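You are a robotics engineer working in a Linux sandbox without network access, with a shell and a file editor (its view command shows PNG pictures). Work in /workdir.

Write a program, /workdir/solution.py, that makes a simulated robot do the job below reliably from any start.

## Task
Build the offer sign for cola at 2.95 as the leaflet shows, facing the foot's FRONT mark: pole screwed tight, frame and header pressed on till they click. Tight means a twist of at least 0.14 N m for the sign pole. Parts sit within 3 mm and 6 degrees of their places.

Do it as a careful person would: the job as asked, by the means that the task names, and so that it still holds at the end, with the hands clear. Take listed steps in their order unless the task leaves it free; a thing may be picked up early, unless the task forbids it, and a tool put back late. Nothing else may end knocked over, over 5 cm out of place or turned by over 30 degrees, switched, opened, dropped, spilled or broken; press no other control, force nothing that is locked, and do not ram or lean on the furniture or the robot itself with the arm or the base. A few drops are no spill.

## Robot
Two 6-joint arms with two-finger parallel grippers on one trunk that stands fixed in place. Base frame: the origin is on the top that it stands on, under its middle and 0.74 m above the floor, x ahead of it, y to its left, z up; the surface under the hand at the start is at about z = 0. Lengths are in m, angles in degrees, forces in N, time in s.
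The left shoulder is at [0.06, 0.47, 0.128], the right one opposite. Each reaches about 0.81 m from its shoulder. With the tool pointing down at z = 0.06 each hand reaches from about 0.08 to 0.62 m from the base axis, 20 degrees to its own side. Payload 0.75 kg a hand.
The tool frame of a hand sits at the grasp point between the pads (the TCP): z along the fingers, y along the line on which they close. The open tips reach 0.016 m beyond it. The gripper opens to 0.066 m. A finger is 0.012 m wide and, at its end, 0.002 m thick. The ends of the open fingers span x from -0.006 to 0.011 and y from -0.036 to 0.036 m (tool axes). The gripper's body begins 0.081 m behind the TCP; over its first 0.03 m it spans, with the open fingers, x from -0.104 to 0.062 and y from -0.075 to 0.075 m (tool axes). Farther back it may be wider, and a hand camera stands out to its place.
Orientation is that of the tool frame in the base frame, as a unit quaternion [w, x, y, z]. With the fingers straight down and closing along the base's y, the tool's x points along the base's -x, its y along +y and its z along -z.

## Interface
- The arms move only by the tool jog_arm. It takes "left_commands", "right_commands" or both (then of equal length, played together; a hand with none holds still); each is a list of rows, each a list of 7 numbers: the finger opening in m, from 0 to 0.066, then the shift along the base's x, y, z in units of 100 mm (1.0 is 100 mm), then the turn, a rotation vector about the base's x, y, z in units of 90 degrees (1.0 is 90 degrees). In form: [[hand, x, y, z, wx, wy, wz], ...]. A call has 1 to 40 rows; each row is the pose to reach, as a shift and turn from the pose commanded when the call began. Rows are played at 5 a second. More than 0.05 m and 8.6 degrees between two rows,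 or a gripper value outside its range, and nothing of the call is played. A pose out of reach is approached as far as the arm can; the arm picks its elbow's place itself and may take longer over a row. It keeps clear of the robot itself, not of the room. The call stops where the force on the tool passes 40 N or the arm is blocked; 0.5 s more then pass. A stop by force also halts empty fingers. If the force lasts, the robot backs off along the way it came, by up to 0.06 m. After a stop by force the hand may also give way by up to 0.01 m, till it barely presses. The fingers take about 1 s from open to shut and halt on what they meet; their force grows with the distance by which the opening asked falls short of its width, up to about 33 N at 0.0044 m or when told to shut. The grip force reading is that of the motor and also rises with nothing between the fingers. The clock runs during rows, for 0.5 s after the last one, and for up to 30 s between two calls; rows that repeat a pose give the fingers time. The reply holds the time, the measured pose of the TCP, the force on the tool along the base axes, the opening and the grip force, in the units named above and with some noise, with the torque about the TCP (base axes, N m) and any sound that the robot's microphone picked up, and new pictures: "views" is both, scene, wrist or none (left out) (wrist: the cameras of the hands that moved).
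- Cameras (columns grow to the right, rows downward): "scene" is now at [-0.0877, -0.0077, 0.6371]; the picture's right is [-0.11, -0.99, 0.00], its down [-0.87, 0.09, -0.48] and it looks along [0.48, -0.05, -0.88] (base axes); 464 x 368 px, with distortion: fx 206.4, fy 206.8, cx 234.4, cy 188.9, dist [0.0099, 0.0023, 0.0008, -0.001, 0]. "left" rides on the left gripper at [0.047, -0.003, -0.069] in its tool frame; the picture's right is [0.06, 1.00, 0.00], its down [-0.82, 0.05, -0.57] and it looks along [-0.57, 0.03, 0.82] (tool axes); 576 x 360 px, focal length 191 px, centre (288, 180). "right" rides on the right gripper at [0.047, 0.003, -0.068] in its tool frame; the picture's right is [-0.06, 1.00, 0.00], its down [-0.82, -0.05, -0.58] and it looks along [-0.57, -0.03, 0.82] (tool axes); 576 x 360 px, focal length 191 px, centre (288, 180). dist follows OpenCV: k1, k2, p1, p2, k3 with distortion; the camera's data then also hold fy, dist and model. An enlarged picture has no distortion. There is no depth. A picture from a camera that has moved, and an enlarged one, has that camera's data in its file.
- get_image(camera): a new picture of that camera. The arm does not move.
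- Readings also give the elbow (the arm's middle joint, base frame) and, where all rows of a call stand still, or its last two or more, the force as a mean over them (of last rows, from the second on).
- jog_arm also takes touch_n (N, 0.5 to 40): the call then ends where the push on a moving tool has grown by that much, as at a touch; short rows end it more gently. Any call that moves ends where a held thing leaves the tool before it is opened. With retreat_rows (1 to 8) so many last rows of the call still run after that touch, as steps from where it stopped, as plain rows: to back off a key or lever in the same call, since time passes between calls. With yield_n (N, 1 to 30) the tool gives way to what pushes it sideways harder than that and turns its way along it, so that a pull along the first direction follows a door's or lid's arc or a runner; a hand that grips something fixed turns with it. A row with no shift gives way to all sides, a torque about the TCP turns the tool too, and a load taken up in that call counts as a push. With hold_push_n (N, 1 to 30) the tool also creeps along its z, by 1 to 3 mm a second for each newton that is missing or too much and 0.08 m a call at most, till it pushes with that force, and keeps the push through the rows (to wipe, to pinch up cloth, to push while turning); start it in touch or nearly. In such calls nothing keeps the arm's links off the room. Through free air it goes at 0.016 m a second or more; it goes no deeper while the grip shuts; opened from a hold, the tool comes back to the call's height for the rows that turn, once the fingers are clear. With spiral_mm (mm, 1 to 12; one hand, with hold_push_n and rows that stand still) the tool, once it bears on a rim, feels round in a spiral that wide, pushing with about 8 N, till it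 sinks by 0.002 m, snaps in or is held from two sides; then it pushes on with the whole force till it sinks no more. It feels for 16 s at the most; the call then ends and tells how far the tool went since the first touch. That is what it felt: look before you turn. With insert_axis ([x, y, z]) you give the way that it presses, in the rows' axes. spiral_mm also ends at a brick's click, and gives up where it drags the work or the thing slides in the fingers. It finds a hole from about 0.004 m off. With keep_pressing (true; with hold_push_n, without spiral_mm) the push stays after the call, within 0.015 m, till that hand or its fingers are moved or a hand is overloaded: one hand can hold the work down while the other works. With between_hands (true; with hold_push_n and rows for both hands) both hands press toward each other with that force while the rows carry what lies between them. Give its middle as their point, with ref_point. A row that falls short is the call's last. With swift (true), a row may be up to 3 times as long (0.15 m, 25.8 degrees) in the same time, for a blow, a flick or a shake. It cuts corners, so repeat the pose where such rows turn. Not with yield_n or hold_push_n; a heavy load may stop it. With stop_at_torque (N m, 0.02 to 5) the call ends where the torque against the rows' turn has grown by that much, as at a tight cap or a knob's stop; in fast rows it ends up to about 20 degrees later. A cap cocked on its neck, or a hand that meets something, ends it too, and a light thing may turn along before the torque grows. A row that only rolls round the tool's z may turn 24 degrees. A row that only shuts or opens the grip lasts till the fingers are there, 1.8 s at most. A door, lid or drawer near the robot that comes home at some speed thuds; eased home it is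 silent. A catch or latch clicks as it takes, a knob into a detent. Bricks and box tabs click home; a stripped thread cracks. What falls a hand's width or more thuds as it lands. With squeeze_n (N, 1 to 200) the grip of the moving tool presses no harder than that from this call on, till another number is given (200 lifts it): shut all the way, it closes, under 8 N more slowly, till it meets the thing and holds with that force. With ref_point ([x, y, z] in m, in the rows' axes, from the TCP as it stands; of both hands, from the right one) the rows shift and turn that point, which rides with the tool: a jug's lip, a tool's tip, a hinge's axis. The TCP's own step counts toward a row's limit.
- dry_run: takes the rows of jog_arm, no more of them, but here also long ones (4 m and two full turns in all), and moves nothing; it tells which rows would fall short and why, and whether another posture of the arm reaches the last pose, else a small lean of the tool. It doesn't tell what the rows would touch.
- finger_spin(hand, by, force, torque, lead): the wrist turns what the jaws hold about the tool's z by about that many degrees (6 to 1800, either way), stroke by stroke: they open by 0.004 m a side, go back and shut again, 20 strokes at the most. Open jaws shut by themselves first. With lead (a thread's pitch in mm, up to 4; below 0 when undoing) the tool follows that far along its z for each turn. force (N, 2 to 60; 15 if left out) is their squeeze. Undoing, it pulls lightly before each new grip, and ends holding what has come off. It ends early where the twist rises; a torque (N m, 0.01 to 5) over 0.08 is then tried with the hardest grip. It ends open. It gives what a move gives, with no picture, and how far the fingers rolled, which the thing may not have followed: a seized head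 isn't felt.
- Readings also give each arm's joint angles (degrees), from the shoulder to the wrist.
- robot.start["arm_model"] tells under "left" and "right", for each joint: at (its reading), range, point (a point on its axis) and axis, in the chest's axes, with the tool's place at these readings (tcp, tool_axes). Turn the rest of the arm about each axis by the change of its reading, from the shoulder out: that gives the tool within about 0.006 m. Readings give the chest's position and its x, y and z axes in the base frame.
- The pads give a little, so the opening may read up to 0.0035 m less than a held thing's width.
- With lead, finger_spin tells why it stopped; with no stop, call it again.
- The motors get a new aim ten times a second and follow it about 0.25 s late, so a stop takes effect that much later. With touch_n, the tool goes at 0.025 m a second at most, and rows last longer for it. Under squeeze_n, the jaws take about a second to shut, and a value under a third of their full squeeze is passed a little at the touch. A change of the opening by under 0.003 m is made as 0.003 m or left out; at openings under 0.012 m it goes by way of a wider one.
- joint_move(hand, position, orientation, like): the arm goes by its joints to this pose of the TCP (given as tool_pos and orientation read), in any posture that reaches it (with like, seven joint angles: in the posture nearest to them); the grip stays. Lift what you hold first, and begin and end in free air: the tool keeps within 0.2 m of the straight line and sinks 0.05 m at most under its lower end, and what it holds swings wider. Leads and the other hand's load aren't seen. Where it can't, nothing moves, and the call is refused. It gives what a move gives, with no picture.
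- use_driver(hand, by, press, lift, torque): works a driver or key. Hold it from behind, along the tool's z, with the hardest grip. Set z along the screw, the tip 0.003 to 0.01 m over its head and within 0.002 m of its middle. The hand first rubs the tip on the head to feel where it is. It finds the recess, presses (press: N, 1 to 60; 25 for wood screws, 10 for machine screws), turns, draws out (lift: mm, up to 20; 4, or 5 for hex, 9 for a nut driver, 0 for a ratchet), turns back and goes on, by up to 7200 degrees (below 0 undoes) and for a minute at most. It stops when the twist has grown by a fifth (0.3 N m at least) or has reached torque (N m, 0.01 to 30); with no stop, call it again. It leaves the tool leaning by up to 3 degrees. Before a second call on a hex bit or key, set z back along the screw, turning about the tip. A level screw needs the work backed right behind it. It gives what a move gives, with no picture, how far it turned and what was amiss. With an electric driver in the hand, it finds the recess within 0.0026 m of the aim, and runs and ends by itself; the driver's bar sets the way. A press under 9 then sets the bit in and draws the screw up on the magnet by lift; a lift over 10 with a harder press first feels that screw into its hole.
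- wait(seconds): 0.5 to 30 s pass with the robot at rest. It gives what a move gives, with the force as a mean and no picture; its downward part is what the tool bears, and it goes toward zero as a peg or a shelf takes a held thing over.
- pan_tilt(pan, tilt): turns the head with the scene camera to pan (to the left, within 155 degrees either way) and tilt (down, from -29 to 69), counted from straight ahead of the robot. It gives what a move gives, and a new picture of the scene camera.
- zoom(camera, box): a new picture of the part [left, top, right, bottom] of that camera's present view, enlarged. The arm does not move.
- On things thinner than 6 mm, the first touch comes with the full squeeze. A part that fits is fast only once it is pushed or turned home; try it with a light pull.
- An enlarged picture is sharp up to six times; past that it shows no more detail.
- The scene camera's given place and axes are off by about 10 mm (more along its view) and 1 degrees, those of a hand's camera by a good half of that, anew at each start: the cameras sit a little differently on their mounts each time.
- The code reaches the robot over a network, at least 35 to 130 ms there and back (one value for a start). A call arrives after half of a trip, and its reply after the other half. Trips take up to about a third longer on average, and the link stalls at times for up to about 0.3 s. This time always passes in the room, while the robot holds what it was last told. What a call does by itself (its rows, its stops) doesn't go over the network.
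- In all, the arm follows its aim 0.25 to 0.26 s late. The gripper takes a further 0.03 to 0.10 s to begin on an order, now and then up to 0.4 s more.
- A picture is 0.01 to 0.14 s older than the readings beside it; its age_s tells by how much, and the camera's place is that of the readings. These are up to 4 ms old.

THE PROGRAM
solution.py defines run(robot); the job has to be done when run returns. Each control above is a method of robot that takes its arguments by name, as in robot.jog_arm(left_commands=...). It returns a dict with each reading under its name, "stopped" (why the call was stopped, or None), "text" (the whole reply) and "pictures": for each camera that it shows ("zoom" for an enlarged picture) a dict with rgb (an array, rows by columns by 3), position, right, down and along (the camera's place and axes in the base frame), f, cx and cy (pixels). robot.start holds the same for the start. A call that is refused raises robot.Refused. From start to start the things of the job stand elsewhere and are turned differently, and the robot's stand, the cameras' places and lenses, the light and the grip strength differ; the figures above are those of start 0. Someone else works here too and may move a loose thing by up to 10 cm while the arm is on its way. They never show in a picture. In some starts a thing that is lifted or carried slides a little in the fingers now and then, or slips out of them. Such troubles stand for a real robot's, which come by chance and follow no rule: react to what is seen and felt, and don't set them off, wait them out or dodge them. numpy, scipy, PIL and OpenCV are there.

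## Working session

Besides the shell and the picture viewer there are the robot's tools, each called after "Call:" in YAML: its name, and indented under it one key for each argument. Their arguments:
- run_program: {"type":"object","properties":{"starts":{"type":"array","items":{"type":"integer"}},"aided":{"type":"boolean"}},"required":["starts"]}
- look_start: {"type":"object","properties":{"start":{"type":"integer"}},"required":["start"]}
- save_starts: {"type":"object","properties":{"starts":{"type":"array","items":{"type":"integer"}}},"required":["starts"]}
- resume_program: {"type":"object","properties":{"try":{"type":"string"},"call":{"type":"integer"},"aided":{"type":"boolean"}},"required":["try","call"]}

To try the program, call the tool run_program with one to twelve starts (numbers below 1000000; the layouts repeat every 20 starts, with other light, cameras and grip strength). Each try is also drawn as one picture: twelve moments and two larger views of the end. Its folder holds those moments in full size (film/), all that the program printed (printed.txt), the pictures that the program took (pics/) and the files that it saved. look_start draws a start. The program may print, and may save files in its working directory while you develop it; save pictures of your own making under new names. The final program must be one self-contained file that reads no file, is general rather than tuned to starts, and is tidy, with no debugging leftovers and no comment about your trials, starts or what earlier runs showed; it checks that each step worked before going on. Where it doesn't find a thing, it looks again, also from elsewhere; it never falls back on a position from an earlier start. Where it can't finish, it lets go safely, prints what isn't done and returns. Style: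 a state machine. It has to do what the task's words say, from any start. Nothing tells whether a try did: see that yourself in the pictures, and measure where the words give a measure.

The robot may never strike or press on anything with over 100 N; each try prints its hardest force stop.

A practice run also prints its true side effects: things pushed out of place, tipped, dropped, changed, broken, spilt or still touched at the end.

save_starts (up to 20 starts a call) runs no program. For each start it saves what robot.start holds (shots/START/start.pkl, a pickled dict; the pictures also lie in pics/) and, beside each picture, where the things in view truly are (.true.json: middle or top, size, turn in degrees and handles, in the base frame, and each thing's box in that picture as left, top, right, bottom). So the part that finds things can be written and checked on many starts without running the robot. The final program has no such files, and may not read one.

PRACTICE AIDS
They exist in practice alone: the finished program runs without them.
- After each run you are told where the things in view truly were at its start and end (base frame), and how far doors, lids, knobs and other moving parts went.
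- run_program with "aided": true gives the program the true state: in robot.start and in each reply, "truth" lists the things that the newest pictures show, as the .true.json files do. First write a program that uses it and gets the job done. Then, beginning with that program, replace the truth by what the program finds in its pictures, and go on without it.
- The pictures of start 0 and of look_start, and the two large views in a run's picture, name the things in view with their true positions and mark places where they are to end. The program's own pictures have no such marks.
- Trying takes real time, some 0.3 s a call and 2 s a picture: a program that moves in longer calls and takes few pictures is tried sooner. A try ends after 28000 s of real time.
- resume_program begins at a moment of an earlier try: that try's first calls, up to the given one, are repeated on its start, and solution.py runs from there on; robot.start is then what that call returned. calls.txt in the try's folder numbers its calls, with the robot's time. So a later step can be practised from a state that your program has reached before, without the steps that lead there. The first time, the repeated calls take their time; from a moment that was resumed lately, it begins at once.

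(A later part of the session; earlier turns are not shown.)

```bash
cd /workdir && ls runs/062_start229 | grep -v chg_ ; cat dev/dbg.py | head -120; wc runs/062_start229/log.txt runs/062_start229/calls.txt
```

```text
calls.txt
film
film.png
fit_003_left fingers.pkl
fit_003_left_left_fingers.jpg
fit_006_right fingers.pkl
fit_006_right_right_fingers.jpg
fit_011_foot.pkl
fit_011_scene_foot.jpg
fit_013_holder.pkl
fit_013_scene_holder.jpg
fit_015_frame.pkl
fit_015_scene_frame.jpg
fit_017_header.pkl
fit_017_scene_header.jpg
fit_018_holder.pkl
fit_018_scene_holder.jpg
fit_021_pole.pkl
fit_021_scene_pole.jpg
fit_025_left_pole.jpg
fit_025_pole.pkl
fit_028_left_pole.jpg
fit_028_pole.pkl
fit_031_left_pole.jpg
fit_031_pole.pkl
fit_036_left_pole.jpg
fit_036_pole.pkl
fit_039_left_pole.jpg
fit_039_pole.pkl
fit_043_pole.pkl
fit_043_right_pole.jpg
fit_046_pole.pkl
fit_046_right_pole.jpg
fit_050_pole.pkl
fit_050_right_pole.jpg
fit_056_pole.pkl
fit_056_right_pole.jpg
fit_063_foot.pkl
fit_063_pole.pkl
fit_063_right_foot.jpg
fit_063_right_pole.jpg
fit_066_foot.pkl
fit_066_left_foot.jpg
fit_066_left_pole.jpg
fit_066_pole.pkl
fit_079_foot.pkl
fit_079_pole.pkl
fit_079_right_foot.jpg
fit_079_right_pole.jpg
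fit_082_foot.pkl
fit_082_left_foot.jpg
fit_082_left_pole.jpg
fit_082_pole.pkl
fit_093_foot.pkl
fit_093_pole.pkl
fit_093_right_foot.jpg
fit_093_right_pole.jpg
fit_096_foot.pkl
fit_096_left_foot.jpg
fit_096_left_pole.jpg
fit_096_pole.pkl
fit_1005_foot.pkl
fit_1005_header.pkl
fit_1005_holder.pkl
fit_1005_scene_foot.jpg
fit_1005_scene_header.jpg
fit_1005_scene_holder.jpg
fit_1010_cola.pkl
fit_1010_scene_cola.jpg
fit_1013_cola.pkl
fit_1013_foot.pkl
fit_1013_header.pkl
fit_1013_holder.pkl
fit_1013_left_cola.jpg
fit_1013_left_foot.jpg
fit_1013_left_header.jpg
fit_1013_left_holder.jpg
fit_1027_foot.pkl
fit_1027_header.pkl
fit_1027_holder.pkl
fit_1027_scene_foot.jpg
fit_1027_scene_header.jpg
fit_1027_scene_holder.jpg
fit_1032_cola.pkl
fit_1032_scene_cola.jpg
fit_1035_cola.pkl
fit_1035_foot.pkl
fit_1035_header.pkl
fit_1035_holder.pkl
fit_1035_left_cola.jpg
fit_1035_left_foot.jpg
fit_1035_left_header.jpg
fit_1035_left_holder.jpg
fit_1051_foot.pkl
fit_1051_header.pkl
fit_1051_holder.pkl
fit_1051_scene_foot.jpg
fit_1051_scene_header.jpg
fit_1051_scene_holder.jpg
fit_1058_cola.pkl
fit_1058_scene_cola.jpg
fit_1061_cola.pkl
fit_1061_foot.pkl
fit_1061_header.pkl
fit_1061_holder.pkl
fit_1061_left_cola.jpg
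fit_1061_left_foot.jpg
fit_1061_left_header.jpg
fit_1061_left_holder.jpg
fit_106_foot.pkl
fit_106_left_foot.jpg
fit_1077_foot.pkl
fit_1077_header.pkl
fit_1077_holder.pkl
fit_1077_scene_foot.jpg
fit_1077_scene_header.jpg
fit_1077_scene_holder.jpg
fit_1084_cola.pkl
fit_1084_scene_cola.jpg
fit_1087_cola.pkl
fit_1087_foot.pkl
fit_1087_header.pkl
fit_1087_holder.pkl
fit_1087_left_cola.jpg
fit_1087_left_foot.jpg
fit_1087_left_header.jpg
fit_1087_left_holder.jpg
fit_1091_cola.pkl
fit_1091_left_cola.jpg
fit_1094_cola.pkl
fit_1094_left_cola.jpg
fit_109_foot.pkl
fit_109_left_foot.jpg
fit_1112_cola.pkl
fit_1112_foot.pkl
fit_1112_header.pkl
fit_1112_holder.pkl
fit_1112_left_cola.jpg
fit_1112_left_foot.jpg
fit_1112_left_header.jpg
fit_1112_left_holder.jpg
fit_1115_cola.pkl
fit_1115_foot.pkl
fit_1115_header.pkl
fit_1115_holder.pkl
fit_1115_left_cola.jpg
fit_1115_left_foot.jpg
fit_1115_left_header.jpg
fit_1115_left_holder.jpg
fit_1119_cola.pkl
fit_1119_left_cola.jpg
fit_1124_cola.pkl
fit_1124_left_cola.jpg
fit_1140_foot.pkl
fit_1140_header.pkl
fit_1140_holder.pkl
fit_1140_scene_foot.jpg
fit_1140_scene_header.jpg
fit_1140_scene_holder.jpg
fit_1147_cola.pkl
fit_1147_scene_cola.jpg
fit_1150_cola.pkl
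fit_1150_foot.pkl
fit_1150_header.pkl
fit_1150_holder.pkl
fit_1150_left_cola.jpg
fit_1150_left_foot.jpg
fit_1150_left_header.jpg
fit_1150_left_holder.jpg
fit_1154_cola.pkl
fit_1154_left_cola.jpg
fit_1158_cola.pkl
fit_1158_left_cola.jpg
fit_1175_holder.pkl
fit_1175_right_holder.jpg
fit_1175_right_two.jpg
fit_1175_two.pkl
fit_1178_right_two.jpg
fit_1178_two.pkl
fit_1182_right_two.jpg
fit_1182_two.pkl
fit_1192_foot.pkl
fit_1192_header.pkl
fit_1192_holder.pkl
fit_1192_scene_foot.jpg
fit_1192_scene_header.jpg
fit_1192_scene_holder.jpg
fit_1199_scene_two.jpg
fit_1199_two.pkl
fit_119_foot.pkl
fit_119_left_foot.jpg
fit_1203_holder.pkl
fit_1203_right_holder.jpg
fit_1203_right_two.jpg
fit_1203_two.pkl
fit_1206_right_two.jpg
fit_1206_two.pkl
fit_1209_right_two.jpg
fit_1209_two.pkl
fit_1213_right_two.jpg
fit_1213_two.pkl
fit_1218_right_two.jpg
fit_1218_two.pkl
fit_1224_foot.pkl
fit_1224_frame.pkl
fit_1224_right_foot.jpg
fit_1224_right_frame.jpg
fit_1224_right_two.jpg
fit_1224_two.pkl
fit_1227_foot.pkl
fit_1227_frame.pkl
fit_1227_left_foot.jpg
fit_1227_left_frame.jpg
fit_1227_left_two.jpg
fit_1227_two.pkl
fit_1238_foot.pkl
fit_1238_frame.pkl
fit_1238_right_foot.jpg
fit_1238_right_frame.jpg
fit_1238_right_two.jpg
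fit_1238_two.pkl
fit_1241_foot.pkl
fit_1241_frame.pkl
fit_1241_left_foot.jpg
fit_1241_left_frame.jpg
fit_1241_left_two.jpg
fit_1241_two.pkl
fit_1248_foot.pkl
fit_1248_frame.pkl
fit_1248_right_foot.jpg
fit_1248_right_frame.jpg
fit_1248_right_two.jpg
fit_1248_two.pkl
fit_1251_foot.pkl
fit_1251_frame.pkl
fit_1251_left_foot.jpg
fit_1251_left_frame.jpg
fit_1251_left_two.jpg
fit_1251_two.pkl
fit_1259_foot.pkl
fit_1259_frame.pkl
fit_1259_right_foot.jpg
fit_1259_right_frame.jpg
fit_1259_right_two.jpg
fit_1259_two.pkl
fit_1262_foot.pkl
fit_1262_frame.pkl
fit_1262_left_foot.jpg
fit_1262_left_frame.jpg
fit_1262_left_two.jpg
fit_1262_two.pkl
fit_1269_holder.pkl
fit_1269_nine.pkl
fit_1269_right_holder.jpg
fit_1269_right_nine.jpg
fit_1272_nine.pkl
fit_1272_right_nine.jpg
fit_1275_nine.pkl
fit_1275_right_nine.jpg
fit_1280_nine.pkl
fit_1280_right_nine.jpg
fit_1285_nine.pkl
fit_1285_right_nine.jpg
fit_1293_foot.pkl
fit_1293_header.pkl
fit_1293_holder.pkl
fit_1293_scene_foot.jpg
fit_1293_scene_header.jpg
fit_1293_scene_holder.jpg
fit_1294_foot.pkl
fit_1294_header.pkl
fit_1294_holder.pkl
fit_1294_scene_foot.jpg
fit_1294_scene_header.jpg
fit_1294_scene_holder.jpg
fit_1295_foot.pkl
fit_1295_header.pkl
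fit_1295_holder.pkl
fit_1295_scene_foot.jpg
fit_1295_scene_header.jpg
fit_1295_scene_holder.jpg
fit_1298_nine.pkl
fit_1298_scene_nine.jpg
fit_129_foot.pkl
fit_129_left_foot.jpg
fit_1301_foot.pkl
fit_1301_header.pkl
fit_1301_holder.pkl
fit_1301_nine.pkl
fit_1301_right_foot.jpg
fit_1301_right_header.jpg
fit_1301_right_holder.jpg
fit_1301_right_nine.jpg
fit_1314_foot.pkl
fit_1314_header.pkl
fit_1314_holder.pkl
fit_1314_nine.pkl
fit_1314_right_foot.jpg
fit_1314_right_header.jpg
fit_1314_right_holder.jpg
fit_1314_right_nine.jpg
fit_1329_foot.pkl
fit_1329_header.pkl
fit_1329_holder.pkl
fit_1329_scene_foot.jpg
fit_1329_scene_header.jpg
fit_1329_scene_holder.jpg
fit_1330_foot.pkl
fit_1330_header.pkl
fit_1330_holder.pkl
fit_1330_scene_foot.jpg
fit_1330_scene_header.jpg
fit_1330_scene_holder.jpg
fit_1331_foot.pkl
fit_1331_header.pkl
fit_1331_holder.pkl
fit_1331_scene_foot.jpg
fit_1331_scene_header.jpg
fit_1331_scene_holder.jpg
fit_1332_foot.pkl
fit_1332_header.pkl
fit_1332_holder.pkl
fit_1332_scene_foot.jpg
fit_1332_scene_header.jpg
fit_1332_scene_holder.jpg
fit_1333_foot.pkl
fit_1333_header.pkl
fit_1333_holder.pkl
fit_1333_scene_foot.jpg
fit_1333_scene_header.jpg
fit_1333_scene_holder.jpg
fit_1334_foot.pkl
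fit_1334_header.pkl
fit_1334_holder.pkl
fit_1334_scene_foot.jpg
fit_1334_scene_header.jpg
fit_1334_scene_holder.jpg
fit_1335_foot.pkl
fit_1335_header.pkl
fit_1335_holder.pkl
fit_1335_scene_foot.jpg
fit_1335_scene_header.jpg
fit_1335_scene_holder.jpg
fit_1336_foot.pkl
fit_1336_header.pkl
fit_1336_holder.pkl
fit_1336_nine.pkl
fit_1336_scene_foot.jpg
fit_1336_scene_header.jpg
fit_1336_scene_holder.jpg
fit_1336_scene_nine.jpg
fit_1339_foot.pkl
fit_1339_header.pkl
fit_1339_holder.pkl
fit_1339_nine.pkl
fit_1339_right_foot.jpg
fit_1339_right_header.jpg
fit_1339_right_holder.jpg
fit_1339_right_nine.jpg
fit_1354_foot.pkl
fit_1354_header.pkl
fit_1354_holder.pkl
fit_1354_scene_foot.jpg
fit_1354_scene_header.jpg
fit_1354_scene_holder.jpg
fit_1359_nine.pkl
fit_1359_scene_nine.jpg
fit_1362_foot.pkl
fit_1362_header.pkl
fit_1362_holder.pkl
fit_1362_nine.pkl
fit_1362_right_foot.jpg
fit_1362_right_header.jpg
fit_1362_right_holder.jpg
fit_1362_right_nine.jpg
fit_1366_foot.pkl
fit_1366_header.pkl
fit_1366_holder.pkl
fit_1366_nine.pkl
fit_1366_right_foot.jpg
fit_1366_right_header.jpg
fit_1366_right_holder.jpg
fit_1366_right_nine.jpg
fit_1384_foot.pkl
fit_1384_header.pkl
fit_1384_holder.pkl
fit_1384_scene_foot.jpg
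fit_1384_scene_header.jpg
fit_1384_scene_holder.jpg
fit_1389_nine.pkl
fit_1389_scene_nine.jpg
fit_138_foot.pkl
fit_138_left_foot.jpg
fit_1392_foot.pkl
fit_1392_header.pkl
fit_1392_holder.pkl
fit_1392_nine.pkl
fit_1392_right_foot.jpg
fit_1392_right_header.jpg
fit_1392_right_holder.jpg
fit_1392_right_nine.jpg
fit_1407_foot.pkl
fit_1407_header.pkl
fit_1407_holder.pkl
fit_1407_nine.pkl
fit_1407_right_foot.jpg
fit_1407_right_header.jpg
fit_1407_right_holder.jpg
fit_1407_right_nine.jpg
fit_1411_nine.pkl
fit_1411_right_nine.jpg
fit_1414_nine.pkl
fit_1414_right_nine.jpg
fit_1419_nine.pkl
fit_1419_right_nine.jpg
fit_1422_nine.pkl
fit_1422_right_nine.jpg
fit_1426_left_nine.jpg
fit_1426_nine.pkl
fit_1430_left_nine.jpg
fit_1430_nine.pkl
fit_1433_left_nine.jpg
fit_1433_nine.pkl
fit_1438_left_nine.jpg
fit_1438_nine.pkl
fit_1444_left_nine.jpg
fit_1444_nine.pkl
fit_1451_foot.pkl
fit_1451_frame.pkl
fit_1451_left_foot.jpg
fit_1451_left_frame.jpg
fit_1451_left_nine.jpg
fit_1451_nine.pkl
fit_1454_foot.pkl
fit_1454_frame.pkl
fit_1454_nine.pkl
fit_1454_right_foot.jpg
fit_1454_right_frame.jpg
fit_1454_right_nine.jpg
fit_1465_foot.pkl
fit_1465_frame.pkl
fit_1465_left_foot.jpg
fit_1465_left_frame.jpg
fit_1465_left_nine.jpg
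fit_1465_nine.pkl
fit_1468_foot.pkl
fit_1468_frame.pkl
fit_1468_nine.pkl
fit_1468_right_foot.jpg
fit_1468_right_frame.jpg
fit_1468_right_nine.jpg
fit_1473_foot.pkl
fit_1473_frame.pkl
fit_1473_left_foot.jpg
fit_1473_left_frame.jpg
fit_1473_left_nine.jpg
fit_1473_nine.pkl
fit_1476_foot.pkl
fit_1476_frame.pkl
fit_1476_nine.pkl
fit_1476_right_foot.jpg
fit_1476_right_frame.jpg
fit_1476_right_nine.jpg
fit_1484_foot.pkl
fit_1484_frame.pkl
fit_1484_left_foot.jpg
fit_1484_left_frame.jpg
fit_1484_left_nine.jpg
fit_1484_nine.pkl
fit_1487_foot.pkl
fit_1487_frame.pkl
fit_1487_nine.pkl
fit_1487_right_foot.jpg
fit_1487_right_frame.jpg
fit_1487_right_nine.jpg
fit_1494_five.pkl
fit_1494_holder.pkl
fit_1494_right_five.jpg
fit_1494_right_holder.jpg
fit_1497_five.pkl
fit_1497_right_five.jpg
fit_149_foot.pkl
fit_149_left_foot.jpg
fit_1501_five.pkl
fit_1501_right_five.jpg
fit_1506_five.pkl
fit_1506_right_five.jpg
fit_1512_five.pkl
fit_1512_foot.pkl
fit_1512_frame.pkl
fit_1512_right_five.jpg
fit_1512_right_foot.jpg
fit_1512_right_frame.jpg
fit_1515_five.pkl
fit_1515_foot.pkl
fit_1515_frame.pkl
fit_1515_left_five.jpg
fit_1515_left_foot.jpg
fit_1515_left_frame.jpg
fit_1531_foot.pkl
fit_1531_header.pkl
fit_1531_holder.pkl
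fit_1531_scene_foot.jpg
fit_1531_scene_header.jpg
fit_1531_scene_holder.jpg
fit_1532_foot.pkl
fit_1532_header.pkl
fit_1532_holder.pkl
fit_1532_scene_foot.jpg
fit_1532_scene_header.jpg
fit_1532_scene_holder.jpg
fit_1533_foot.pkl
fit_1533_header.pkl
fit_1533_holder.pkl
fit_1533_scene_foot.jpg
fit_1533_scene_header.jpg
fit_1533_scene_holder.jpg
fit_1534_foot.pkl
fit_1534_header.pkl
fit_1534_holder.pkl
fit_1534_scene_foot.jpg
fit_1534_scene_header.jpg
fit_1534_scene_holder.jpg
fit_1535_foot.pkl
fit_1535_header.pkl
fit_1535_holder.pkl
fit_1535_scene_foot.jpg
fit_1535_scene_header.jpg
fit_1535_scene_holder.jpg
fit_1536_five.pkl
fit_1536_scene_five.jpg
fit_1539_five.pkl
fit_1539_foot.pkl
fit_1539_header.pkl
fit_1539_holder.pkl
fit_1539_right_five.jpg
fit_1539_right_foot.jpg
fit_1539_right_header.jpg
fit_1539_right_holder.jpg
fit_1543_five.pkl
fit_1543_right_five.jpg
fit_1548_five.pkl
fit_1548_right_five.jpg
fit_1553_five.pkl
fit_1553_right_five.jpg
fit_1556_five.pkl
fit_1556_right_five.jpg
fit_1560_five.pkl
fit_1560_left_five.jpg
fit_1566_five.pkl
fit_1566_left_five.jpg
fit_1569_five.pkl
fit_1569_left_five.jpg
fit_1573_five.pkl
fit_1573_left_five.jpg
fit_1579_five.pkl
fit_1579_left_five.jpg
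fit_1587_five.pkl
fit_1587_foot.pkl
fit_1587_frame.pkl
fit_1587_left_five.jpg
fit_1587_left_foot.jpg
fit_1587_left_frame.jpg
fit_1590_five.pkl
fit_1590_foot.pkl
fit_1590_frame.pkl
fit_1590_right_five.jpg
fit_1590_right_foot.jpg
fit_1590_right_frame.jpg
fit_1599_five.pkl
fit_1599_foot.pkl
fit_1599_frame.pkl
fit_1599_left_five.jpg
fit_1599_left_foot.jpg
fit_1599_left_frame.jpg
fit_1602_five.pkl
fit_1602_foot.pkl
fit_1602_frame.pkl
fit_1602_right_five.jpg
fit_1602_right_foot.jpg
fit_1602_right_frame.jpg
fit_1609_five.pkl
fit_1609_foot.pkl
fit_1609_frame.pkl
fit_1609_left_five.jpg
fit_1609_left_foot.jpg
fit_1609_left_frame.jpg
fit_160_foot.pkl
fit_160_left_foot.jpg
fit_160_left_pole.jpg
fit_160_pole.pkl
fit_1612_five.pkl
fit_1612_foot.pkl
fit_1612_frame.pkl
fit_1612_right_five.jpg
fit_1612_right_foot.jpg
fit_1612_right_frame.jpg
fit_1620_five.pkl
fit_1620_foot.pkl
fit_1620_frame.pkl
fit_1620_left_five.jpg
fit_1620_left_foot.jpg
fit_1620_left_frame.jpg
fit_1623_five.pkl
fit_1623_foot.pkl
fit_1623_frame.pkl
fit_1623_right_five.jpg
fit_1623_right_foot.jpg
fit_1623_right_frame.jpg
fit_1629_header.pkl
fit_1629_left_header.jpg
fit_1632_header.pkl
fit_1632_left_header.jpg
fit_1635_header.pkl
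fit_1635_left_header.jpg
fit_163_foot.pkl
fit_163_pole.pkl
fit_163_right_foot.jpg
fit_163_right_pole.jpg
fit_1640_header.pkl
fit_1640_left_header.jpg
fit_1647_foot.pkl
fit_1647_frame.pkl
fit_1647_header.pkl
fit_1647_left_foot.jpg
fit_1647_left_frame.jpg
fit_1647_left_header.jpg
fit_1650_foot.pkl
fit_1650_frame.pkl
fit_1650_header.pkl
fit_1650_right_foot.jpg
fit_1650_right_frame.jpg
fit_1650_right_header.jpg
fit_1661_foot.pkl
fit_1661_frame.pkl
fit_1661_header.pkl
fit_1661_left_foot.jpg
fit_1661_left_frame.jpg
fit_1661_left_header.jpg
fit_1664_foot.pkl
fit_1664_frame.pkl
fit_1664_header.pkl
fit_1664_right_foot.jpg
fit_1664_right_frame.jpg
fit_1664_right_header.jpg
fit_1670_foot.pkl
fit_1670_frame.pkl
fit_1670_header.pkl
fit_1670_left_foot.jpg
fit_1670_left_frame.jpg
fit_1670_left_header.jpg
fit_1673_foot.pkl
fit_1673_frame.pkl
fit_1673_header.pkl
fit_1673_right_foot.jpg
fit_1673_right_frame.jpg
fit_1673_right_header.jpg
fit_1683_foot.pkl
fit_1683_frame.pkl
fit_1683_header.pkl
fit_1683_left_foot.jpg
fit_1683_left_frame.jpg
fit_1683_left_header.jpg
fit_1686_foot.pkl
fit_1686_frame.pkl
fit_1686_header.pkl
fit_1686_right_foot.jpg
fit_1686_right_frame.jpg
fit_1686_right_header.jpg
fit_1692_foot.pkl
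fit_1692_frame.pkl
fit_1692_header.pkl
fit_1692_left_foot.jpg
fit_1692_left_frame.jpg
fit_1692_left_header.jpg
fit_1695_foot.pkl
fit_1695_frame.pkl
fit_1695_header.pkl
fit_1695_right_foot.jpg
fit_1695_right_frame.jpg
fit_1695_right_header.jpg
fit_169_frame.pkl
fit_169_left_frame.jpg
fit_1702_foot.pkl
fit_1702_frame.pkl
fit_1702_header.pkl
fit_1702_left_foot.jpg
fit_1702_left_frame.jpg
fit_1702_left_header.jpg
fit_1705_foot.pkl
fit_1705_frame.pkl
fit_1705_header.pkl
fit_1705_right_foot.jpg
fit_1705_right_frame.jpg
fit_1705_right_header.jpg
fit_1710_foot.pkl
fit_1710_frame.pkl
fit_1710_header.pkl
fit_1710_left_foot.jpg
fit_1710_left_frame.jpg
fit_1710_left_header.jpg
fit_1713_foot.pkl
fit_1713_frame.pkl
fit_1713_header.pkl
< truncated lines 705-1565 >
...445_cola.pkl
rum_445_left_cola.jpg
rum_449_cola.pkl
rum_449_right_cola.jpg
rum_453_cola.pkl
rum_453_left_cola.jpg
rum_456_cola.pkl
rum_456_left_cola.jpg
rum_476_cola.pkl
rum_476_scene_cola.jpg
rum_479_cola.pkl
rum_479_left_cola.jpg
rum_500_cola.pkl
rum_500_scene_cola.jpg
rum_503_cola.pkl
rum_503_left_cola.jpg
rum_523_cola.pkl
rum_523_scene_cola.jpg
rum_526_cola.pkl
rum_526_left_cola.jpg
rum_546_cola.pkl
rum_546_scene_cola.jpg
rum_549_cola.pkl
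rum_549_left_cola.jpg
rum_568_cola.pkl
rum_568_scene_cola.jpg
rum_571_cola.pkl
rum_571_left_cola.jpg
rum_592_cola.pkl
rum_592_scene_cola.jpg
rum_595_cola.pkl
rum_595_left_cola.jpg
rum_617_cola.pkl
rum_617_scene_cola.jpg
rum_620_cola.pkl
rum_620_left_cola.jpg
rum_643_cola.pkl
rum_643_scene_cola.jpg
rum_646_cola.pkl
rum_646_left_cola.jpg
rum_667_cola.pkl
rum_667_scene_cola.jpg
rum_670_cola.pkl
rum_670_left_cola.jpg
rum_691_cola.pkl
rum_691_scene_cola.jpg
rum_694_cola.pkl
rum_694_left_cola.jpg
rum_714_cola.pkl
rum_714_scene_cola.jpg
rum_717_cola.pkl
rum_717_left_cola.jpg
rum_738_cola.pkl
rum_738_scene_cola.jpg
rum_741_cola.pkl
rum_741_left_cola.jpg
rum_761_cola.pkl
rum_761_scene_cola.jpg
rum_764_cola.pkl
rum_764_left_cola.jpg
rum_788_cola.pkl
rum_788_scene_cola.jpg
rum_791_cola.pkl
rum_791_left_cola.jpg
rum_813_cola.pkl
rum_813_scene_cola.jpg
rum_816_cola.pkl
rum_816_left_cola.jpg
rum_835_cola.pkl
rum_835_scene_cola.jpg
rum_838_cola.pkl
rum_838_left_cola.jpg
rum_859_cola.pkl
rum_859_scene_cola.jpg
rum_862_cola.pkl
rum_862_left_cola.jpg
rum_882_cola.pkl
rum_882_scene_cola.jpg
rum_885_cola.pkl
rum_885_left_cola.jpg
rum_909_cola.pkl
rum_909_scene_cola.jpg
rum_912_cola.pkl
rum_912_left_cola.jpg
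rum_935_cola.pkl
rum_935_scene_cola.jpg
rum_938_cola.pkl
rum_938_left_cola.jpg
rum_964_cola.pkl
rum_964_left_cola.jpg
rum_967_cola.pkl
rum_967_left_cola.jpg
rum_988_cola.pkl
rum_988_scene_cola.jpg
rum_991_cola.pkl
rum_991_left_cola.jpg
solution.py
state_006_survey_pole.pkl
state_021_choose_pole.pkl
state_022_pick_pole.pkl
state_036_choose_pole.pkl
state_036_hand_over_pole.pkl
state_056_choose_pole.pkl
state_057_mount_pole.pkl
state_096_press_pole.pkl
state_1002_survey_cola.pkl
state_1010_choose_cola.pkl
state_1010_drag_cola.pkl
state_101_choose_pole.pkl
state_101_screw_pole.pkl
state_1024_survey_cola.pkl
state_1032_choose_cola.pkl
state_1032_drag_cola.pkl
state_1048_survey_cola.pkl
state_1058_choose_cola.pkl
state_1058_drag_cola.pkl
state_1074_survey_cola.pkl
state_1084_choose_cola.pkl
state_1084_pick_cola.pkl
state_1103_recover_cola.pkl
state_1108_survey_cola.pkl
state_1112_choose_cola.pkl
state_1112_pick_cola.pkl
state_1133_recover_cola.pkl
state_1138_survey_cola.pkl
state_1147_choose_cola.pkl
state_1147_pick_cola.pkl
state_1167_give_up_cola.pkl
state_1170_choose_two.pkl
state_1171_pick_two.pkl
state_1187_recover_two.pkl
state_1190_survey_two.pkl
state_1199_choose_two.pkl
state_1199_pick_two.pkl
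state_1218_choose_two.pkl
state_1218_mount_two.pkl
state_1251_press_two.pkl
state_1256_check_two.pkl
state_1256_choose_two.pkl
state_1262_choose_nine.pkl
state_1265_pick_nine.pkl
state_1285_choose_nine.pkl
state_1285_mount_nine.pkl
state_1288_recover_nine.pkl
state_1291_survey_nine.pkl
state_1298_choose_nine.pkl
state_1298_drag_nine.pkl
state_1308_recover_nine.pkl
state_1311_choose_nine.pkl
state_1311_drag_nine.pkl
state_1311_survey_nine.pkl
state_1326_survey_nine.pkl
state_1336_choose_nine.pkl
state_1336_drag_nine.pkl
state_1351_survey_nine.pkl
state_1359_choose_nine.pkl
state_1359_drag_nine.pkl
state_1363_choose_nine.pkl
state_1363_drag_nine.pkl
state_1381_survey_nine.pkl
state_1389_choose_nine.pkl
state_1389_drag_nine.pkl
state_1399_recover_nine.pkl
state_1404_choose_nine.pkl
state_1404_pick_nine.pkl
state_1404_survey_nine.pkl
state_1419_choose_nine.pkl
state_1419_hand_over_nine.pkl
state_1444_choose_nine.pkl
state_1445_mount_nine.pkl
state_1476_press_nine.pkl
state_1481_check_nine.pkl
state_1481_choose_nine.pkl
state_1487_choose_five.pkl
state_1490_pick_five.pkl
state_1506_choose_five.pkl
state_1506_mount_five.pkl
state_1524_recover_five.pkl
state_1529_survey_five.pkl
state_1536_choose_five.pkl
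state_1536_pick_five.pkl
state_1553_choose_five.pkl
state_1553_hand_over_five.pkl
state_155_check_pole.pkl
state_1579_choose_five.pkl
state_1580_mount_five.pkl
state_1612_press_five.pkl
state_1617_check_five.pkl
state_1617_choose_five.pkl
state_1623_choose_header.pkl
state_1626_pick_header.pkl
state_163_choose_frame.pkl
state_1640_choose_header.pkl
state_1640_mount_header.pkl
state_166_pick_frame.pkl
state_1734_press_header.pkl
state_1739_check_header.pkl
state_1739_choose_header.pkl
state_1745_choose_.pkl
state_1745_finish_.pkl
state_182_choose_frame.pkl
state_182_hand_over_frame.pkl
state_201_choose_frame.pkl
state_202_mount_frame.pkl
state_232_press_frame.pkl
state_235_check_frame.pkl
state_235_choose_frame.pkl
state_241_choose_cola.pkl
state_244_pick_cola.pkl
state_263_choose_cola.pkl
state_263_mount_cola.pkl
state_266_recover_cola.pkl
state_269_survey_cola.pkl
state_277_choose_cola.pkl
state_277_pick_cola.pkl
state_294_recover_cola.pkl
state_295_choose_cola.pkl
state_295_drag_cola.pkl
state_295_survey_cola.pkl
state_298_recover_cola.pkl
state_300_survey_cola.pkl
state_372_recover_cola.pkl
state_372_survey_cola.pkl
state_400_recover_cola.pkl
state_404_survey_cola.pkl
state_453_choose_cola.pkl
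state_453_drag_cola.pkl
state_468_survey_cola.pkl
state_476_choose_cola.pkl
state_476_drag_cola.pkl
state_490_survey_cola.pkl
state_500_choose_cola.pkl
state_500_drag_cola.pkl
state_514_survey_cola.pkl
state_523_choose_cola.pkl
state_523_drag_cola.pkl
state_537_survey_cola.pkl
state_546_choose_cola.pkl
state_546_drag_cola.pkl
state_560_survey_cola.pkl
state_568_choose_cola.pkl
state_568_drag_cola.pkl
state_583_survey_cola.pkl
state_592_choose_cola.pkl
state_592_drag_cola.pkl
state_607_survey_cola.pkl
state_617_choose_cola.pkl
state_617_drag_cola.pkl
state_633_survey_cola.pkl
state_643_choose_cola.pkl
state_643_drag_cola.pkl
state_657_survey_cola.pkl
state_667_choose_cola.pkl
state_667_drag_cola.pkl
state_682_survey_cola.pkl
state_691_choose_cola.pkl
state_691_drag_cola.pkl
state_705_survey_cola.pkl
state_714_choose_cola.pkl
state_714_drag_cola.pkl
state_728_survey_cola.pkl
state_738_choose_cola.pkl
state_738_drag_cola.pkl
state_752_survey_cola.pkl
state_761_choose_cola.pkl
state_761_drag_cola.pkl
state_777_survey_cola.pkl
state_788_choose_cola.pkl
state_788_drag_cola.pkl
state_802_survey_cola.pkl
state_813_choose_cola.pkl
state_813_drag_cola.pkl
state_827_survey_cola.pkl
state_835_choose_cola.pkl
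state_835_drag_cola.pkl
state_850_survey_cola.pkl
state_859_choose_cola.pkl
state_859_drag_cola.pkl
state_873_survey_cola.pkl
state_882_choose_cola.pkl
state_882_drag_cola.pkl
state_898_survey_cola.pkl
state_909_choose_cola.pkl
state_909_drag_cola.pkl
state_925_survey_cola.pkl
state_935_choose_cola.pkl
state_935_pick_cola.pkl
state_955_recover_cola.pkl
state_960_survey_cola.pkl
state_964_choose_cola.pkl
state_964_drag_cola.pkl
state_980_survey_cola.pkl
state_988_choose_cola.pkl
state_988_drag_cola.pkl
str_1096.jpg
str_1098.jpg
str_1100.jpg
str_1102.jpg
str_1126.jpg
str_1128.jpg
str_1130.jpg
str_1132.jpg
str_1160.jpg
str_1162.jpg
str_1164.jpg
str_1166.jpg
str_292.jpg
str_948.jpg
str_950.jpg
str_952.jpg
str_954.jpg


# ---- development harness
import pickle, time, base64, zlib, io
from PIL import Image
np.set_printoptions(precision=1, suppress=True, linewidth=200)
import builtins
_LOG = open('log.txt', 'w')
def print(*a):
    builtins.print(*a, file=_LOG, flush=True)
    if str(a[0]).startswith(('Setback', 'Not done', 'The sign', 'Error', 'SKIPPED')) or 'DROP' in str(a[0]): builtins.print(*a)
SHOW = np.array([1e3] * 3 + [1 / DEG] * 3)
LOG = []; TRUTH = {}; OFFSET = [0]; CELL = []
def N(): return len(LOG) + OFFSET[0]
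def draw(view, shape, T):
    im = (255 * (view.rgb / 255.) ** 0.7).astype(np.uint8).copy()
    im[view.mask == 0] = im[view.mask == 0] * 0.7
    pts, uv, depth, n, l, kind = view.outline(shape, T, 1.5 * MM)
    for (u, v), k in zip(uv, kind):
        cv2.circle(im, (int(u * 16), int(v * 16)), 10, [(0, 255, 255), (0, 0, 255), (0, 255, 0), (255, 0, 255)][k], -1, cv2.LINE_AA, 4)
    return im
_locate = locate; LAST = []; USED = []
def locate(views, shape, E, cov):
    fit = _locate(views, shape, E, cov); LAST.append([views, shape, E, cov, fit]); del LAST[:-10]; return fit
_learn = World.learn
def learn(self, name, J, cov, fit, b): USED.append(fit); return _learn(self, name, J, cov, fit, b)
World.learn = learn
_absorb = Cell.absorb
def absorb(self, camera, name, views, least):
    LAST.clear(); USED.clear(); r = _absorb(self, camera, name, views, least); slid = [l[4] for l in LAST].index(USED[0]) if USED else 0
    views, shape, E, cov, fit = LAST[slid]; e = offset(fit.T, E); n = N()
    print(f'    #{n} {camera} sees {name}: q {fit.quality:.2f} off', e * SHOW, 'chi %.0f' % (e @ np.linalg.solve(cov, e)), ('SLID%d from q %.2f' % (slid, LAST[0][4].quality) if slid else '') if r else 'REJECTED')
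    Image.fromarray(np.hstack([draw(v, shape, fit.T) for v in views])).save(f'fit_{n:03d}_{camera}_{name.replace(" ", "_")}.jpg', quality=85)
    key = {id(s): k for k, s in SHAPES.items()}
    pickle.dump((camera, name, [(v.rgb, v.f, v.centre, v.T, v.mask) for v in views], [(key.get(id(s)), U) for s, U in views[0].blockers], E, cov, fit.T), open(f'fit_{n:03d}_{name}.pkl', 'wb'))
    return r
Cell.absorb = absorb
_adopt = Survey.adopt
def adopt(self, camera, name, options, least, former):
    if options:
        b = max(options, key=score); T = b.found; c = SHAPES[name].corners.mean(0)
        o = [p.score for p in options if np.linalg.norm(apply(p.found, c) - apply(T, c)) > .015]
        f = [p.score for p in options if np.linalg.norm(apply(p.found, c) - apply(T, c)) <= .015 and (p.found[:3, 2] @ T[:3, 2] < .9 if name == 'pole' else np.abs(offset(p.found, T)[3:]).max() > .35)]
        print(f'    #{N()} examined {name} by {camera}: best {b.score:.2f} flipped {max(f, default=0):.2f} elsewhere {max(o, default=0):.2f} on {b.parent} mid', apply(T, c) * 1e3, 'z', T[:3, 2], 'y', T[:3, 1], 'cpu %.0f' % time.process_time())
        if name in self.fallen:
            views = list({id(p.view): p.view for p in options}.values())
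            Image.fromarray(np.hstack([draw(v, SHAPES[name], max((p for p in options if p.view is v), key=score).found) for v in views])).save(f'rum_{N():03d}_{camera}_{name}.jpg', quality=85)
            pickle.dump([(v.rgb, v.f, v.centre, v.T, v.mask) for v in views], open(f'rum_{N():03d}_{name}.pkl', 'wb'))
    return _adopt(self, camera, name, options, least, former)
Survey.adopt = adopt
_changes = Changes.__init__
def changes(self, view, before, corners):
    _changes(self, view, before, corners); im = view.rgb.copy(); im[self.map > 0] = im[self.map > 0] * [1, .4, 1]
    Image.fromarray(np.hstack([before['rgb'], view.rgb, im])).save(f'chg_{N():03d}.png')
    pickle.dump(((view.rgb, view.f, view.centre, view.T, view.mask), before, corners), open(f'chg_{N():03d}.pkl', 'wb'))
    print(f'    #{N()} changes at', *[np.r_[m[:2], r] * 1e3 for m, r in self.spots()])
Changes.__init__ = changes
_reads = Cell.reads
def reads(self, camera, name):
    T = self.world.place(name); r = _reads(self, camera, name)
    print(f'    #{N()} {camera} reads {name}: {r} turned', (offset(self.world.place(name), T) * SHOW)[3:]); return r
Cell.reads = reads
_call = Cell.call
def _logged(self, control, **k):
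    r = _call(self, control, **k); LOG.append(control)
    for t in r.get('truth', []): TRUTH[t['name']] = t
    extra = [l for l in r['text'].split('\n') if not l.startswith(('t:', 'left_', 'right_', 'chest', 'head', 'left joints', 'right joints')) and 'times; it has' not in l]
    extra = [l for l in extra if l != 'taken' and l != r['stopped'] and not l.startswith('stops so far')]
    if extra or r['stopped']: print(f'    #{N()} {control} t={r.get("t")} stopped={r["stopped"]} | ' + ' | '.join(extra)[:300])
    return r
Cell.call = _logged
_arrive = Cell.arrive
def arrive(self, hand, T, way, tol, point=np.eye(4)):
    errs = []; go = self.go
    def g(*a):
        go(*a); errs.append(offset(inv(T @ point) @ self.world.place(hand) @ point, np.eye(4)) * SHOW)
    self.go = g
    try: _arrive(self, hand, T, way, tol, point)
    finally: del self.go
    print(f'    #{N()} arrive {hand}:', *[e[:3] for e in errs[:-1]], errs[-1])
Cell.arrive = arrive
_push = Cell.push
def push(self, hand, T, force):
    r = _push(self, hand, T, force)
    print(f'    #{N()} push {force[2]:.0f}: off', offset(self.world.place(hand), T) * SHOW, 'F', self.readings[hand + '_force']); return r
Cell.push = push
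_grip = Cell.grip
def grip(self, hand, opening, **k):
    r = _grip(self, hand, opening, **k)
    if opening == 0: print(f'    #{N()} {hand} shut on {r * 1e3:.1f} force', self.readings[hand + '_finger_force'])
    return r
Cell.grip = grip
_roll = Cell.roll
def roll(self, hand, angle, step, **k):
    q = self.world.joints[hand][5]; r = _roll(self, hand, angle, step, **k)
    if k: print(f'    #{N()} rolled {(self.world.joints[hand][5] - q) / DEG:.0f} torque', self.readings[hand + '_torque'], 'width', self.width(hand))
    return r
Cell.roll = roll
_is_at = Cell.is_at
def is_at(self, hand, T, tol, point=np.eye(4)):
    import sys
    r = _is_at(self, hand, T, tol, point)
    if sys._getframe(1).f_code.co_name in ('line_up', 'take_hold'): print('      there?', r, offset(inv(T @ point) @ self.world.place(hand) @ point, np.eye(4)) * SHOW)
    return r
Cell.is_at = is_at
_watch = Job.watch
def watch(self):
    _watch(self); w = self.world
    if self.part == 'header' or self.part == 'cola': print('      frame on foot', offset(w.relative('frame'), SEATS['frame'].T) * SHOW)
    print(f'    #{N()} MISPLACED', self.misplacement(w.place(self.seat.parent) @ self.step.T) * SHOW, 'in hand' if w.carried(self.step.hand) else '', offset(w.relative(self.part), w.things[self.part].reference) * SHOW)
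Job.watch = watch
def freeze(job):
    c, w = job.cell, job.world
    d = {k: v for k, v in c.__dict__.items() if k not in ('robot', 'world', 'grasp', 'lens', 'readings')}
    d['readings'] = {k: v for k, v in c.readings.items() if k.startswith(('left', 'right', 't')) and k != 'truth'}
    step = job.step and (job.step.state, job.step.hand, tuple(job.step.grasp), job.step.T)
    return dict(cell=d, lens={k: v | {'rgb': v['rgb'].shape} for k, v in c.lens.items()}, grasp={k: tuple(g) for k, g in c.grasp.items()},
                world={k: v for k, v in w.__dict__.items() if k != 'things'}, things={n: (t.parent, t.reference, t.index) for n, t in w.things.items() if n in SHAPES},
                job={k: v for k, v in job.__dict__.items() if k not in ('cell', 'world', 'finder', 'step', 'setbacks')}, step=step, calls=N(), finder=(job.finder.fallen, job.finder.slots), before=job.finder.before, tried=job.finder.tried)
def thaw(robot, st):
  1491  24003 120340 runs/062_start229/log.txt
  1747   6988  34696 runs/062_start229/calls.txt
  3238  30991 155036 total
```

```bash
cd /workdir && grep -n -E "push|stopped=[^N]|examined cola|==|Setback" runs/062_start229/log.txt | awk -F'#' '{print}' | sed -n 30,125p | cut -c1-200
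```

```text
183:    #298 examined cola by right: best 0.17 flipped 0.17 elsewhere 0.00 on None mid [ 278.4 -109.9   30.7] z [-1.  -0.1 -0.1] y [ 0.1 -1.  -0. ] cpu 123
184:Setback in drag: the cola is not where it was.
185:== recover cola #298 t=583.2 cpu=123 
186:== survey cola #300 t=596.3 cpu=123 
191:    #304 examined cola by right: best 0.22 flipped 0.19 elsewhere 0.00 on None mid [ 132.4 -199.2   16.2] z [ 0.8  0.3 -0.5] y [-0.5 -0.  -0.9] cpu 129
195:    #308 examined cola by left: best 0.14 flipped 0.14 elsewhere 0.00 on None mid [ 139.1 -224.7   -5.5] z [-0.2 -1.  -0.1] y [ 0.1 -0.1  1. ] cpu 136
200:    #312 examined cola by right: best 0.15 flipped 0.15 elsewhere 0.00 on None mid [ 193.4 -260.6   58.1] z [ 0.1 -1.   0. ] y [-1.  -0.1  0. ] cpu 143
204:    #316 examined cola by left: best 0.24 flipped 0.24 elsewhere 0.00 on None mid [ 185.6 -255.1   76.2] z [-0.9  0.4 -0.2] y [-0.3 -0.1  1. ] cpu 150
208:    #320 examined cola by right: best 0.32 flipped 0.31 elsewhere 0.00 on None mid [ 319.1 -172.2   46.3] z [-0.1  1.  -0. ] y [-0.6 -0.1  0.8] cpu 161
212:    #324 examined cola by left: best 0.26 flipped 0.26 elsewhere 0.03 on None mid [ 240.8 -157.5   72.8] z [-0.5 -0.8  0.4] y [0.2 0.3 0.9] cpu 172
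216:    #328 examined cola by right: best 0.14 flipped 0.14 elsewhere 0.00 on None mid [ 149.3 -252.5   22.4] z [-0.2  1.   0. ] y [0.7 0.1 0.7] cpu 177
220:    #332 examined cola by left: best 0.27 flipped 0.25 elsewhere 0.00 on None mid [ 154.9 -283.8   36.7] z [-0.7  0.8  0.1] y [0.8 0.7 0. ] cpu 184
224:    #335 examined cola by left: best 0.26 flipped 0.26 elsewhere 0.00 on None mid [167.9  99.5  16.7] z [0.6 0.8 0. ] y [-0. -0.  1.] cpu 191
228:    #339 examined cola by right: best 0.13 flipped 0.13 elsewhere 0.00 on None mid [172.2  53.7  48.2] z [0. 0. 1.] y [-0.7 -0.8  0. ] cpu 197
232:    #342 examined cola by right: best 0.29 flipped 0.28 elsewhere 0.03 on None mid [ 241.7 -120.1   75.7] z [ 0.8 -0.7  0. ] y [ 0. -0. -1.] cpu 207
236:    #346 examined cola by left: best 0.25 flipped 0.23 elsewhere 0.01 on None mid [ 309.6 -165.2   55.1] z [0.5 0.2 0.8] y [-0.8  0.1  0.6] cpu 220
240:    #350 examined cola by right: best 0.29 flipped 0.29 elsewhere 0.00 on None mid [ 318.2 -183.    21.6] z [-0.1  1.   0. ] y [0.6 0.1 0.8] cpu 232
244:    #354 examined cola by left: best 0.27 flipped 0.27 elsewhere 0.01 on None mid [ 320.  -167.5   40.4] z [ 0.1 -1.   0. ] y [-0.5 -0.1  0.8] cpu 244
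248:    #357 examined cola by left: best 0.26 flipped 0.26 elsewhere 0.00 on None mid [178.5 101.   12.9] z [ 0.7  0.7 -0. ] y [ 0.1 -0.   1. ] cpu 256
252:    #361 examined cola by right: best 0.10 flipped 0.10 elsewhere 0.00 on None mid [242.1  55.6  23.4] z [ 0.9  0.1 -0.3] y [-0.3 -0.4 -0.9] cpu 268
256:    #365 examined cola by left: best 0.06 flipped 0.05 elsewhere 0.00 on None mid [475.5 530.4   0.9] z [ 0.5  0.9 -0. ] y [ 0. -0.  1.] cpu 274
260:    #370 examined cola by left: best 0.37 flipped 0.36 elsewhere 0.00 on None mid [ -3.2 550.2  46.4] z [0. 0. 1.] y [ 0.7 -0.7 -0. ] cpu 280
261:Setback in survey: no camera shows the cola.
262:== recover cola #372 t=925.3 cpu=280 
263:== survey cola #372 t=925.3 cpu=280 
267:    #375 examined cola by right: best 0.36 flipped 0.36 elsewhere 0.01 on None mid [ 321.1 -174.6   44.6] z [-0.1  1.   0. ] y [-0.4 -0.1  0.9] cpu 290
271:    #379 examined cola by left: best 0.57 flipped 0.00 elsewhere 0.49 on holder mid [ 293.9 -177.    42.6] z [-0.  -0.1  1. ] y [0.9 0.4 0. ] cpu 299
275:    #382 examined cola by left: best 0.36 flipped 0.36 elsewhere 0.00 on None mid [146.8  65.2  15.9] z [-0.8  0.6 -0.1] y [-0.   0.1  1. ] cpu 307
279:    #386 examined cola by right: best 0.15 flipped 0.15 elsewhere 0.00 on None mid [114.3  79.4  33.2] z [-0.7 -0.7  0. ] y [ 0.7 -0.7 -0.3] cpu 314
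283:    #389 examined cola by right: best 0.15 flipped 0.15 elsewhere 0.01 on None mid [ 253.2 -320.8   31.3] z [-0.1 -0.4  0.9] y [-0.1 -0.9 -0.4] cpu 325
287:    #393 examined cola by left: best 0.21 flipped 0.21 elsewhere 0.01 on None mid [ 234.2 -117.4   31.3] z [1.  0.1 0. ] y [ 0.1 -0.9  0.4] cpu 337
291:    #396 examined cola by left: best 0.23 flipped 0.23 elsewhere 0.04 on None mid [177.2 103.8  17.5] z [-0.7 -0.8  0. ] y [0. 0. 1.] cpu 349
295:    #400 examined cola by right: best 0.23 flipped 0.23 elsewhere 0.00 on None mid [222.9  -7.6  13.8] z [ 0.7  0.7 -0.1] y [0.  0.1 1. ] cpu 361
296:Setback in survey: no camera shows the cola.
297:== recover cola #400 t=1054.1 cpu=361 
298:== survey cola #404 t=1073.2 cpu=361 
303:    #408 examined cola by right: best 0.19 flipped 0.18 elsewhere 0.00 on None mid [ 136.6 -207.4   18. ] z [ 0.8  0.  -0.5] y [-0.5 -0.1 -0.8] cpu 366
307:    #412 examined cola by left: best 0.12 flipped 0.12 elsewhere 0.00 on None mid [ 155.2 -194.6   32.1] z [ 0.  0. -1.] y [0.9 0.4 0. ] cpu 372
311:    #416 examined cola by right: best 0.38 flipped 0.38 elsewhere 0.01 on None mid [ 327.9 -168.8   43.3] z [-0.1  1.  -0.1] y [ 0.5 -0.  -0.9] cpu 381
315:    #420 examined cola by left: best 0.59 flipped 0.58 elsewhere 0.20 on None mid [ 269.  -165.7   89. ] z [-0.1 -0.9 -0.4] y [ 0.   0.4 -0.9] cpu 391
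319:    #423 examined cola by left: best 0.26 flipped 0.26 elsewhere 0.01 on None mid [171.1  99.6  14.4] z [0.6 0.8 0. ] y [-0.  0.  1.] cpu 398
323:    #427 examined cola by right: best 0.00 flipped 0.00 elsewhere 0.00 on None mid [173.1  94.1  46.7] z [ 0.  0. -1.] y [0.1 1.  0. ] cpu 404
327:    #430 examined cola by right: best 0.31 flipped 0.31 elsewhere 0.02 on None mid [ 319.8 -185.7   16.8] z [ 0.8  0.1 -0.5] y [-0.5 -0.1 -0.8] cpu 415
331:    #434 examined cola by left: best 0.27 flipped 0.27 elsewhere 0.01 on None mid [ 319.  -167.    46.4] z [ 0.2 -1.  -0. ] y [-0.6 -0.1  0.8] cpu 427
335:    #438 examined cola by right: best 0.27 flipped 0.27 elsewhere 0.01 on None mid [ 324.  -180.    16.3] z [ 0.1 -1.   0. ] y [0.4 0.1 0.9] cpu 439
339:    #442 examined cola by left: best 0.26 flipped 0.26 elsewhere 0.02 on None mid [ 316.9 -166.5   49.4] z [-0.8 -0.2 -0.6] y [-0.6  0.2  0.7] cpu 451
343:    #445 examined cola by left: best 0.25 flipped 0.25 elsewhere 0.00 on None mid [178.3 102.8  13.1] z [-0.8  0.6 -0. ] y [-0.  0.  1.] cpu 463
347:    #449 examined cola by right: best 0.21 flipped 0.21 elsewhere 0.00 on None mid [270.   10.   30.3] z [ 0.6  0.8 -0.1] y [ 0.8 -0.6 -0. ] cpu 474
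351:    #453 examined cola by left: best 1.02 flipped 0.85 elsewhere 0.00 on None mid [344.6 453.7  -4.3] z [0.3 0.9 0. ] y [ 0.  0. -1.] cpu 479
353:== drag cola #453 t=1300.6 cpu=481 left pad [  9.3 -11.7  30.8] z [0.2 1.  0. ] x [-0.8  0.2 -0.6] open 30
357:    #456 examined cola by left: best 1.10 flipped 0.85 elsewhere 0.00 on None mid [341.4 456.7  -0.8] z [ 0.3  0.9 -0. ] y [ 0. -0. -1.] cpu 487
362:    #462 push -10: off [ 0.7  0.1  3.3 -0.1 -0.5 -0. ] F [-5.0, 0.7, 36.0]
363:    #463 push -10: off [ 5.6 10.4  3.6  0.2 -1.1  1.5] F [7.7, 6.4, 24.6]
364:    #464 push -10: off [ 3.   6.2  3.5  0.  -0.8  1.4] F [4.6, 4.7, 15.9]
365:    #465 push -10: off [ 4.9  7.6  3.4 -0.2 -0.8  1.6] F [3.2, 7.0, 24.4]
366:    #466 push -10: off [ 5.3 11.   3.6 -0.2 -0.6  1.8] F [1.7, 8.4, 28.0]
367:== survey cola #468 t=1346.3 cpu=488 
372:    #476 examined cola by scene: best 0.89 flipped 0.76 elsewhere 0.00 on None mid [288.2 342.7  -0.2] z [0.3 0.9 0.1] y [-0.   0.1 -1. ] cpu 496
374:== drag cola #476 t=1348.6 cpu=501 left pad [ -4.6 -11.6  34.2] z [-0.1  1.  -0.2] x [0.7 0.2 0.7] open 30
378:    #479 examined cola by left: best 1.08 flipped 0.89 elsewhere 0.00 on None mid [285.  335.6   1.7] z [0.3 0.9 0. ] y [-0.  0. -1.] cpu 508
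383:    #484 push -10: off [-0.1 -0.8  2.6 -0.5 -0.3  0.1] F [-1.6, 0.2, 29.7]
384:    #485 push -10: off [ 3.4  1.6  2.6 -0.3 -0.3  0.3] F [-0.8, 3.7, 30.9]
385:    #486 push -10: off [ 9.3  5.5  2.2 -0.1 -1.2  1.2] F [6.5, 3.3, 19.6]
386:    #487 push -10: off [ 4.4  2.6  2.5 -0.2 -0.7  1.2] F [5.4, 0.1, 12.2]
387:    #488 push -10: off [ 5.3  2.5  2.3 -0.2 -0.9  1.1] F [6.6, 2.1, 14.4]
388:== survey cola #490 t=1393.1 cpu=508 
393:    #500 examined cola by scene: best 0.87 flipped 0.75 elsewhere 0.00 on None mid [250.6 320.2  -0.2] z [0.3 0.9 0.1] y [-0.   0.1 -1. ] cpu 516
395:== drag cola #500 t=1398.3 cpu=521 left pad [ -4.5 -13.1  33. ] z [-0.   0.9 -0.5] x [ 0.3 -0.5 -0.8] open 30
399:    #503 examined cola by left: best 1.14 flipped 0.94 elsewhere 0.00 on None mid [248.6 313.7   1.7] z [ 0.3  0.9 -0. ] y [ 0. -0. -1.] cpu 527
404:    #508 push -10: off [-0.4  1.1  1.6 -0.1 -0.6 -0.6] F [-5.6, 5.5, 33.8]
405:    #509 jog_arm t=1432.3 stopped=stopped in row 3 (left hand): the force on the tool passed its limit at 44 N (the readings are from after the stop); the commanded pose is now the measured one | 
406:    #509 push -10: off [ 1.1  3.2  2.5 -0.6 -0.5 -0. ] F [-0.4, -0.3, 1.3]
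407:    #510 push -10: off [ 5.9  6.2  1.3  0.3 -1.2  1.3] F [0.1, 9.0, 29.5]
408:    #511 push -10: off [ 7.6  6.9  1.5  0.5 -1.1  1.7] F [2.4, 7.8, 25.1]
409:    #512 push -10: off [ 8.7  7.3  1.4  0.4 -1.4  1.5] F [2.7, 7.9, 24.4]
410:== survey cola #514 t=1440.5 cpu=528 
415:    #523 examined cola by scene: best 0.92 flipped 0.75 elsewhere 0.00 on None mid [241.5 287.6  -3.1] z [ 0.3  0.9 -0. ] y [-0. -0. -1.] cpu 535
417:== drag cola #523 t=1443.9 cpu=540 left pad [ -9.3 -13.   16.3] z [-0.4  0.9 -0.3] x [0.1 0.3 0.9] open 30
421:    #526 examined cola by left: best 1.04 flipped 0.78 elsewhere 0.00 on None mid [237.6 281.2   1.7] z [0.3 0.9 0. ] y [-0.  0. -1.] cpu 547
426:    #531 push -10: off [ 0.6  1.8  2.  -0.2 -0.2 -0. ] F [0.6, 1.0, 29.7]
427:    #532 push -10: off [ 3.3  3.1  2.  -0.2 -0.3  0.1] F [2.4, 1.8, 29.5]
428:    #533 push -10: off [11.   7.1  2.1 -0.  -1.2  1.5] F [8.3, 2.5, 25.4]
429:    #534 push -10: off [11.4  5.5  1.9 -0.3 -1.3  1.7] F [9.1, 2.4, 24.7]
430:    #535 push -10: off [11.7  5.   1.8 -0.3 -1.2  1.7] F [9.4, 1.6, 24.1]
431:== survey cola #537 t=1485.3 cpu=547 
436:    #546 examined cola by scene: best 1.00 flipped 0.83 elsewhere 0.00 on None mid [213.4 275.5  -3.9] z [ 0.4  0.9 -0. ] y [-0. -0. -1.] cpu 554
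438:== drag cola #546 t=1489.5 cpu=559 left pad [ 10.3 -10.4  27.4] z [0.1 1.  0. ] x [-0.7  0.   0.8] open 30
442:    #549 examined cola by left: best 1.25 flipped 0.99 elsewhere 0.00 on None mid [210.3 269.9  -0.2] z [ 0.4  0.9 -0. ] y [-0. -0. -1.] cpu 565
447:    #554 push -10: off [ 0.9  1.8  4.6 -0.2 -0.4  0.4] F [-1.0, 2.9, 37.6]
448:    #555 jog_arm t=1521.2 stopped=stopped in row 3 (left hand): the force on the tool passed its limit at 42 N (the readings are from after the stop); the commanded pose is now the measured one | 
449:    #555 push -10: off [ 4.1  2.5  4.8 -0.2 -0.8  0.1] F [-0.7, 0.9, -0.1]
450:    #556 push -10: off [ 6.6  2.2  4.2 -0.7 -1.4  0.9] F [6.9, 1.0, 25.1]
451:    #557 push -10: off [ 7.1  1.3  4.3 -0.6 -1.4  0.8] F [8.8, 0.6, 24.4]
452:    #558 push -10: off [ 8.3  1.9  4.2 -0.6 -1.3  0.8] F [8.3, 0.4, 23.4]
453:== survey cola #560 t=1529.7 cpu=565 
458:    #568 examined cola by scene: best 1.04 flipped 0.87 elsewhere 0.00 on None mid [181.2 265.1  -4.2] z [ 0.4  0.9 -0. ] y [-0. -0. -1.] cpu 572
```

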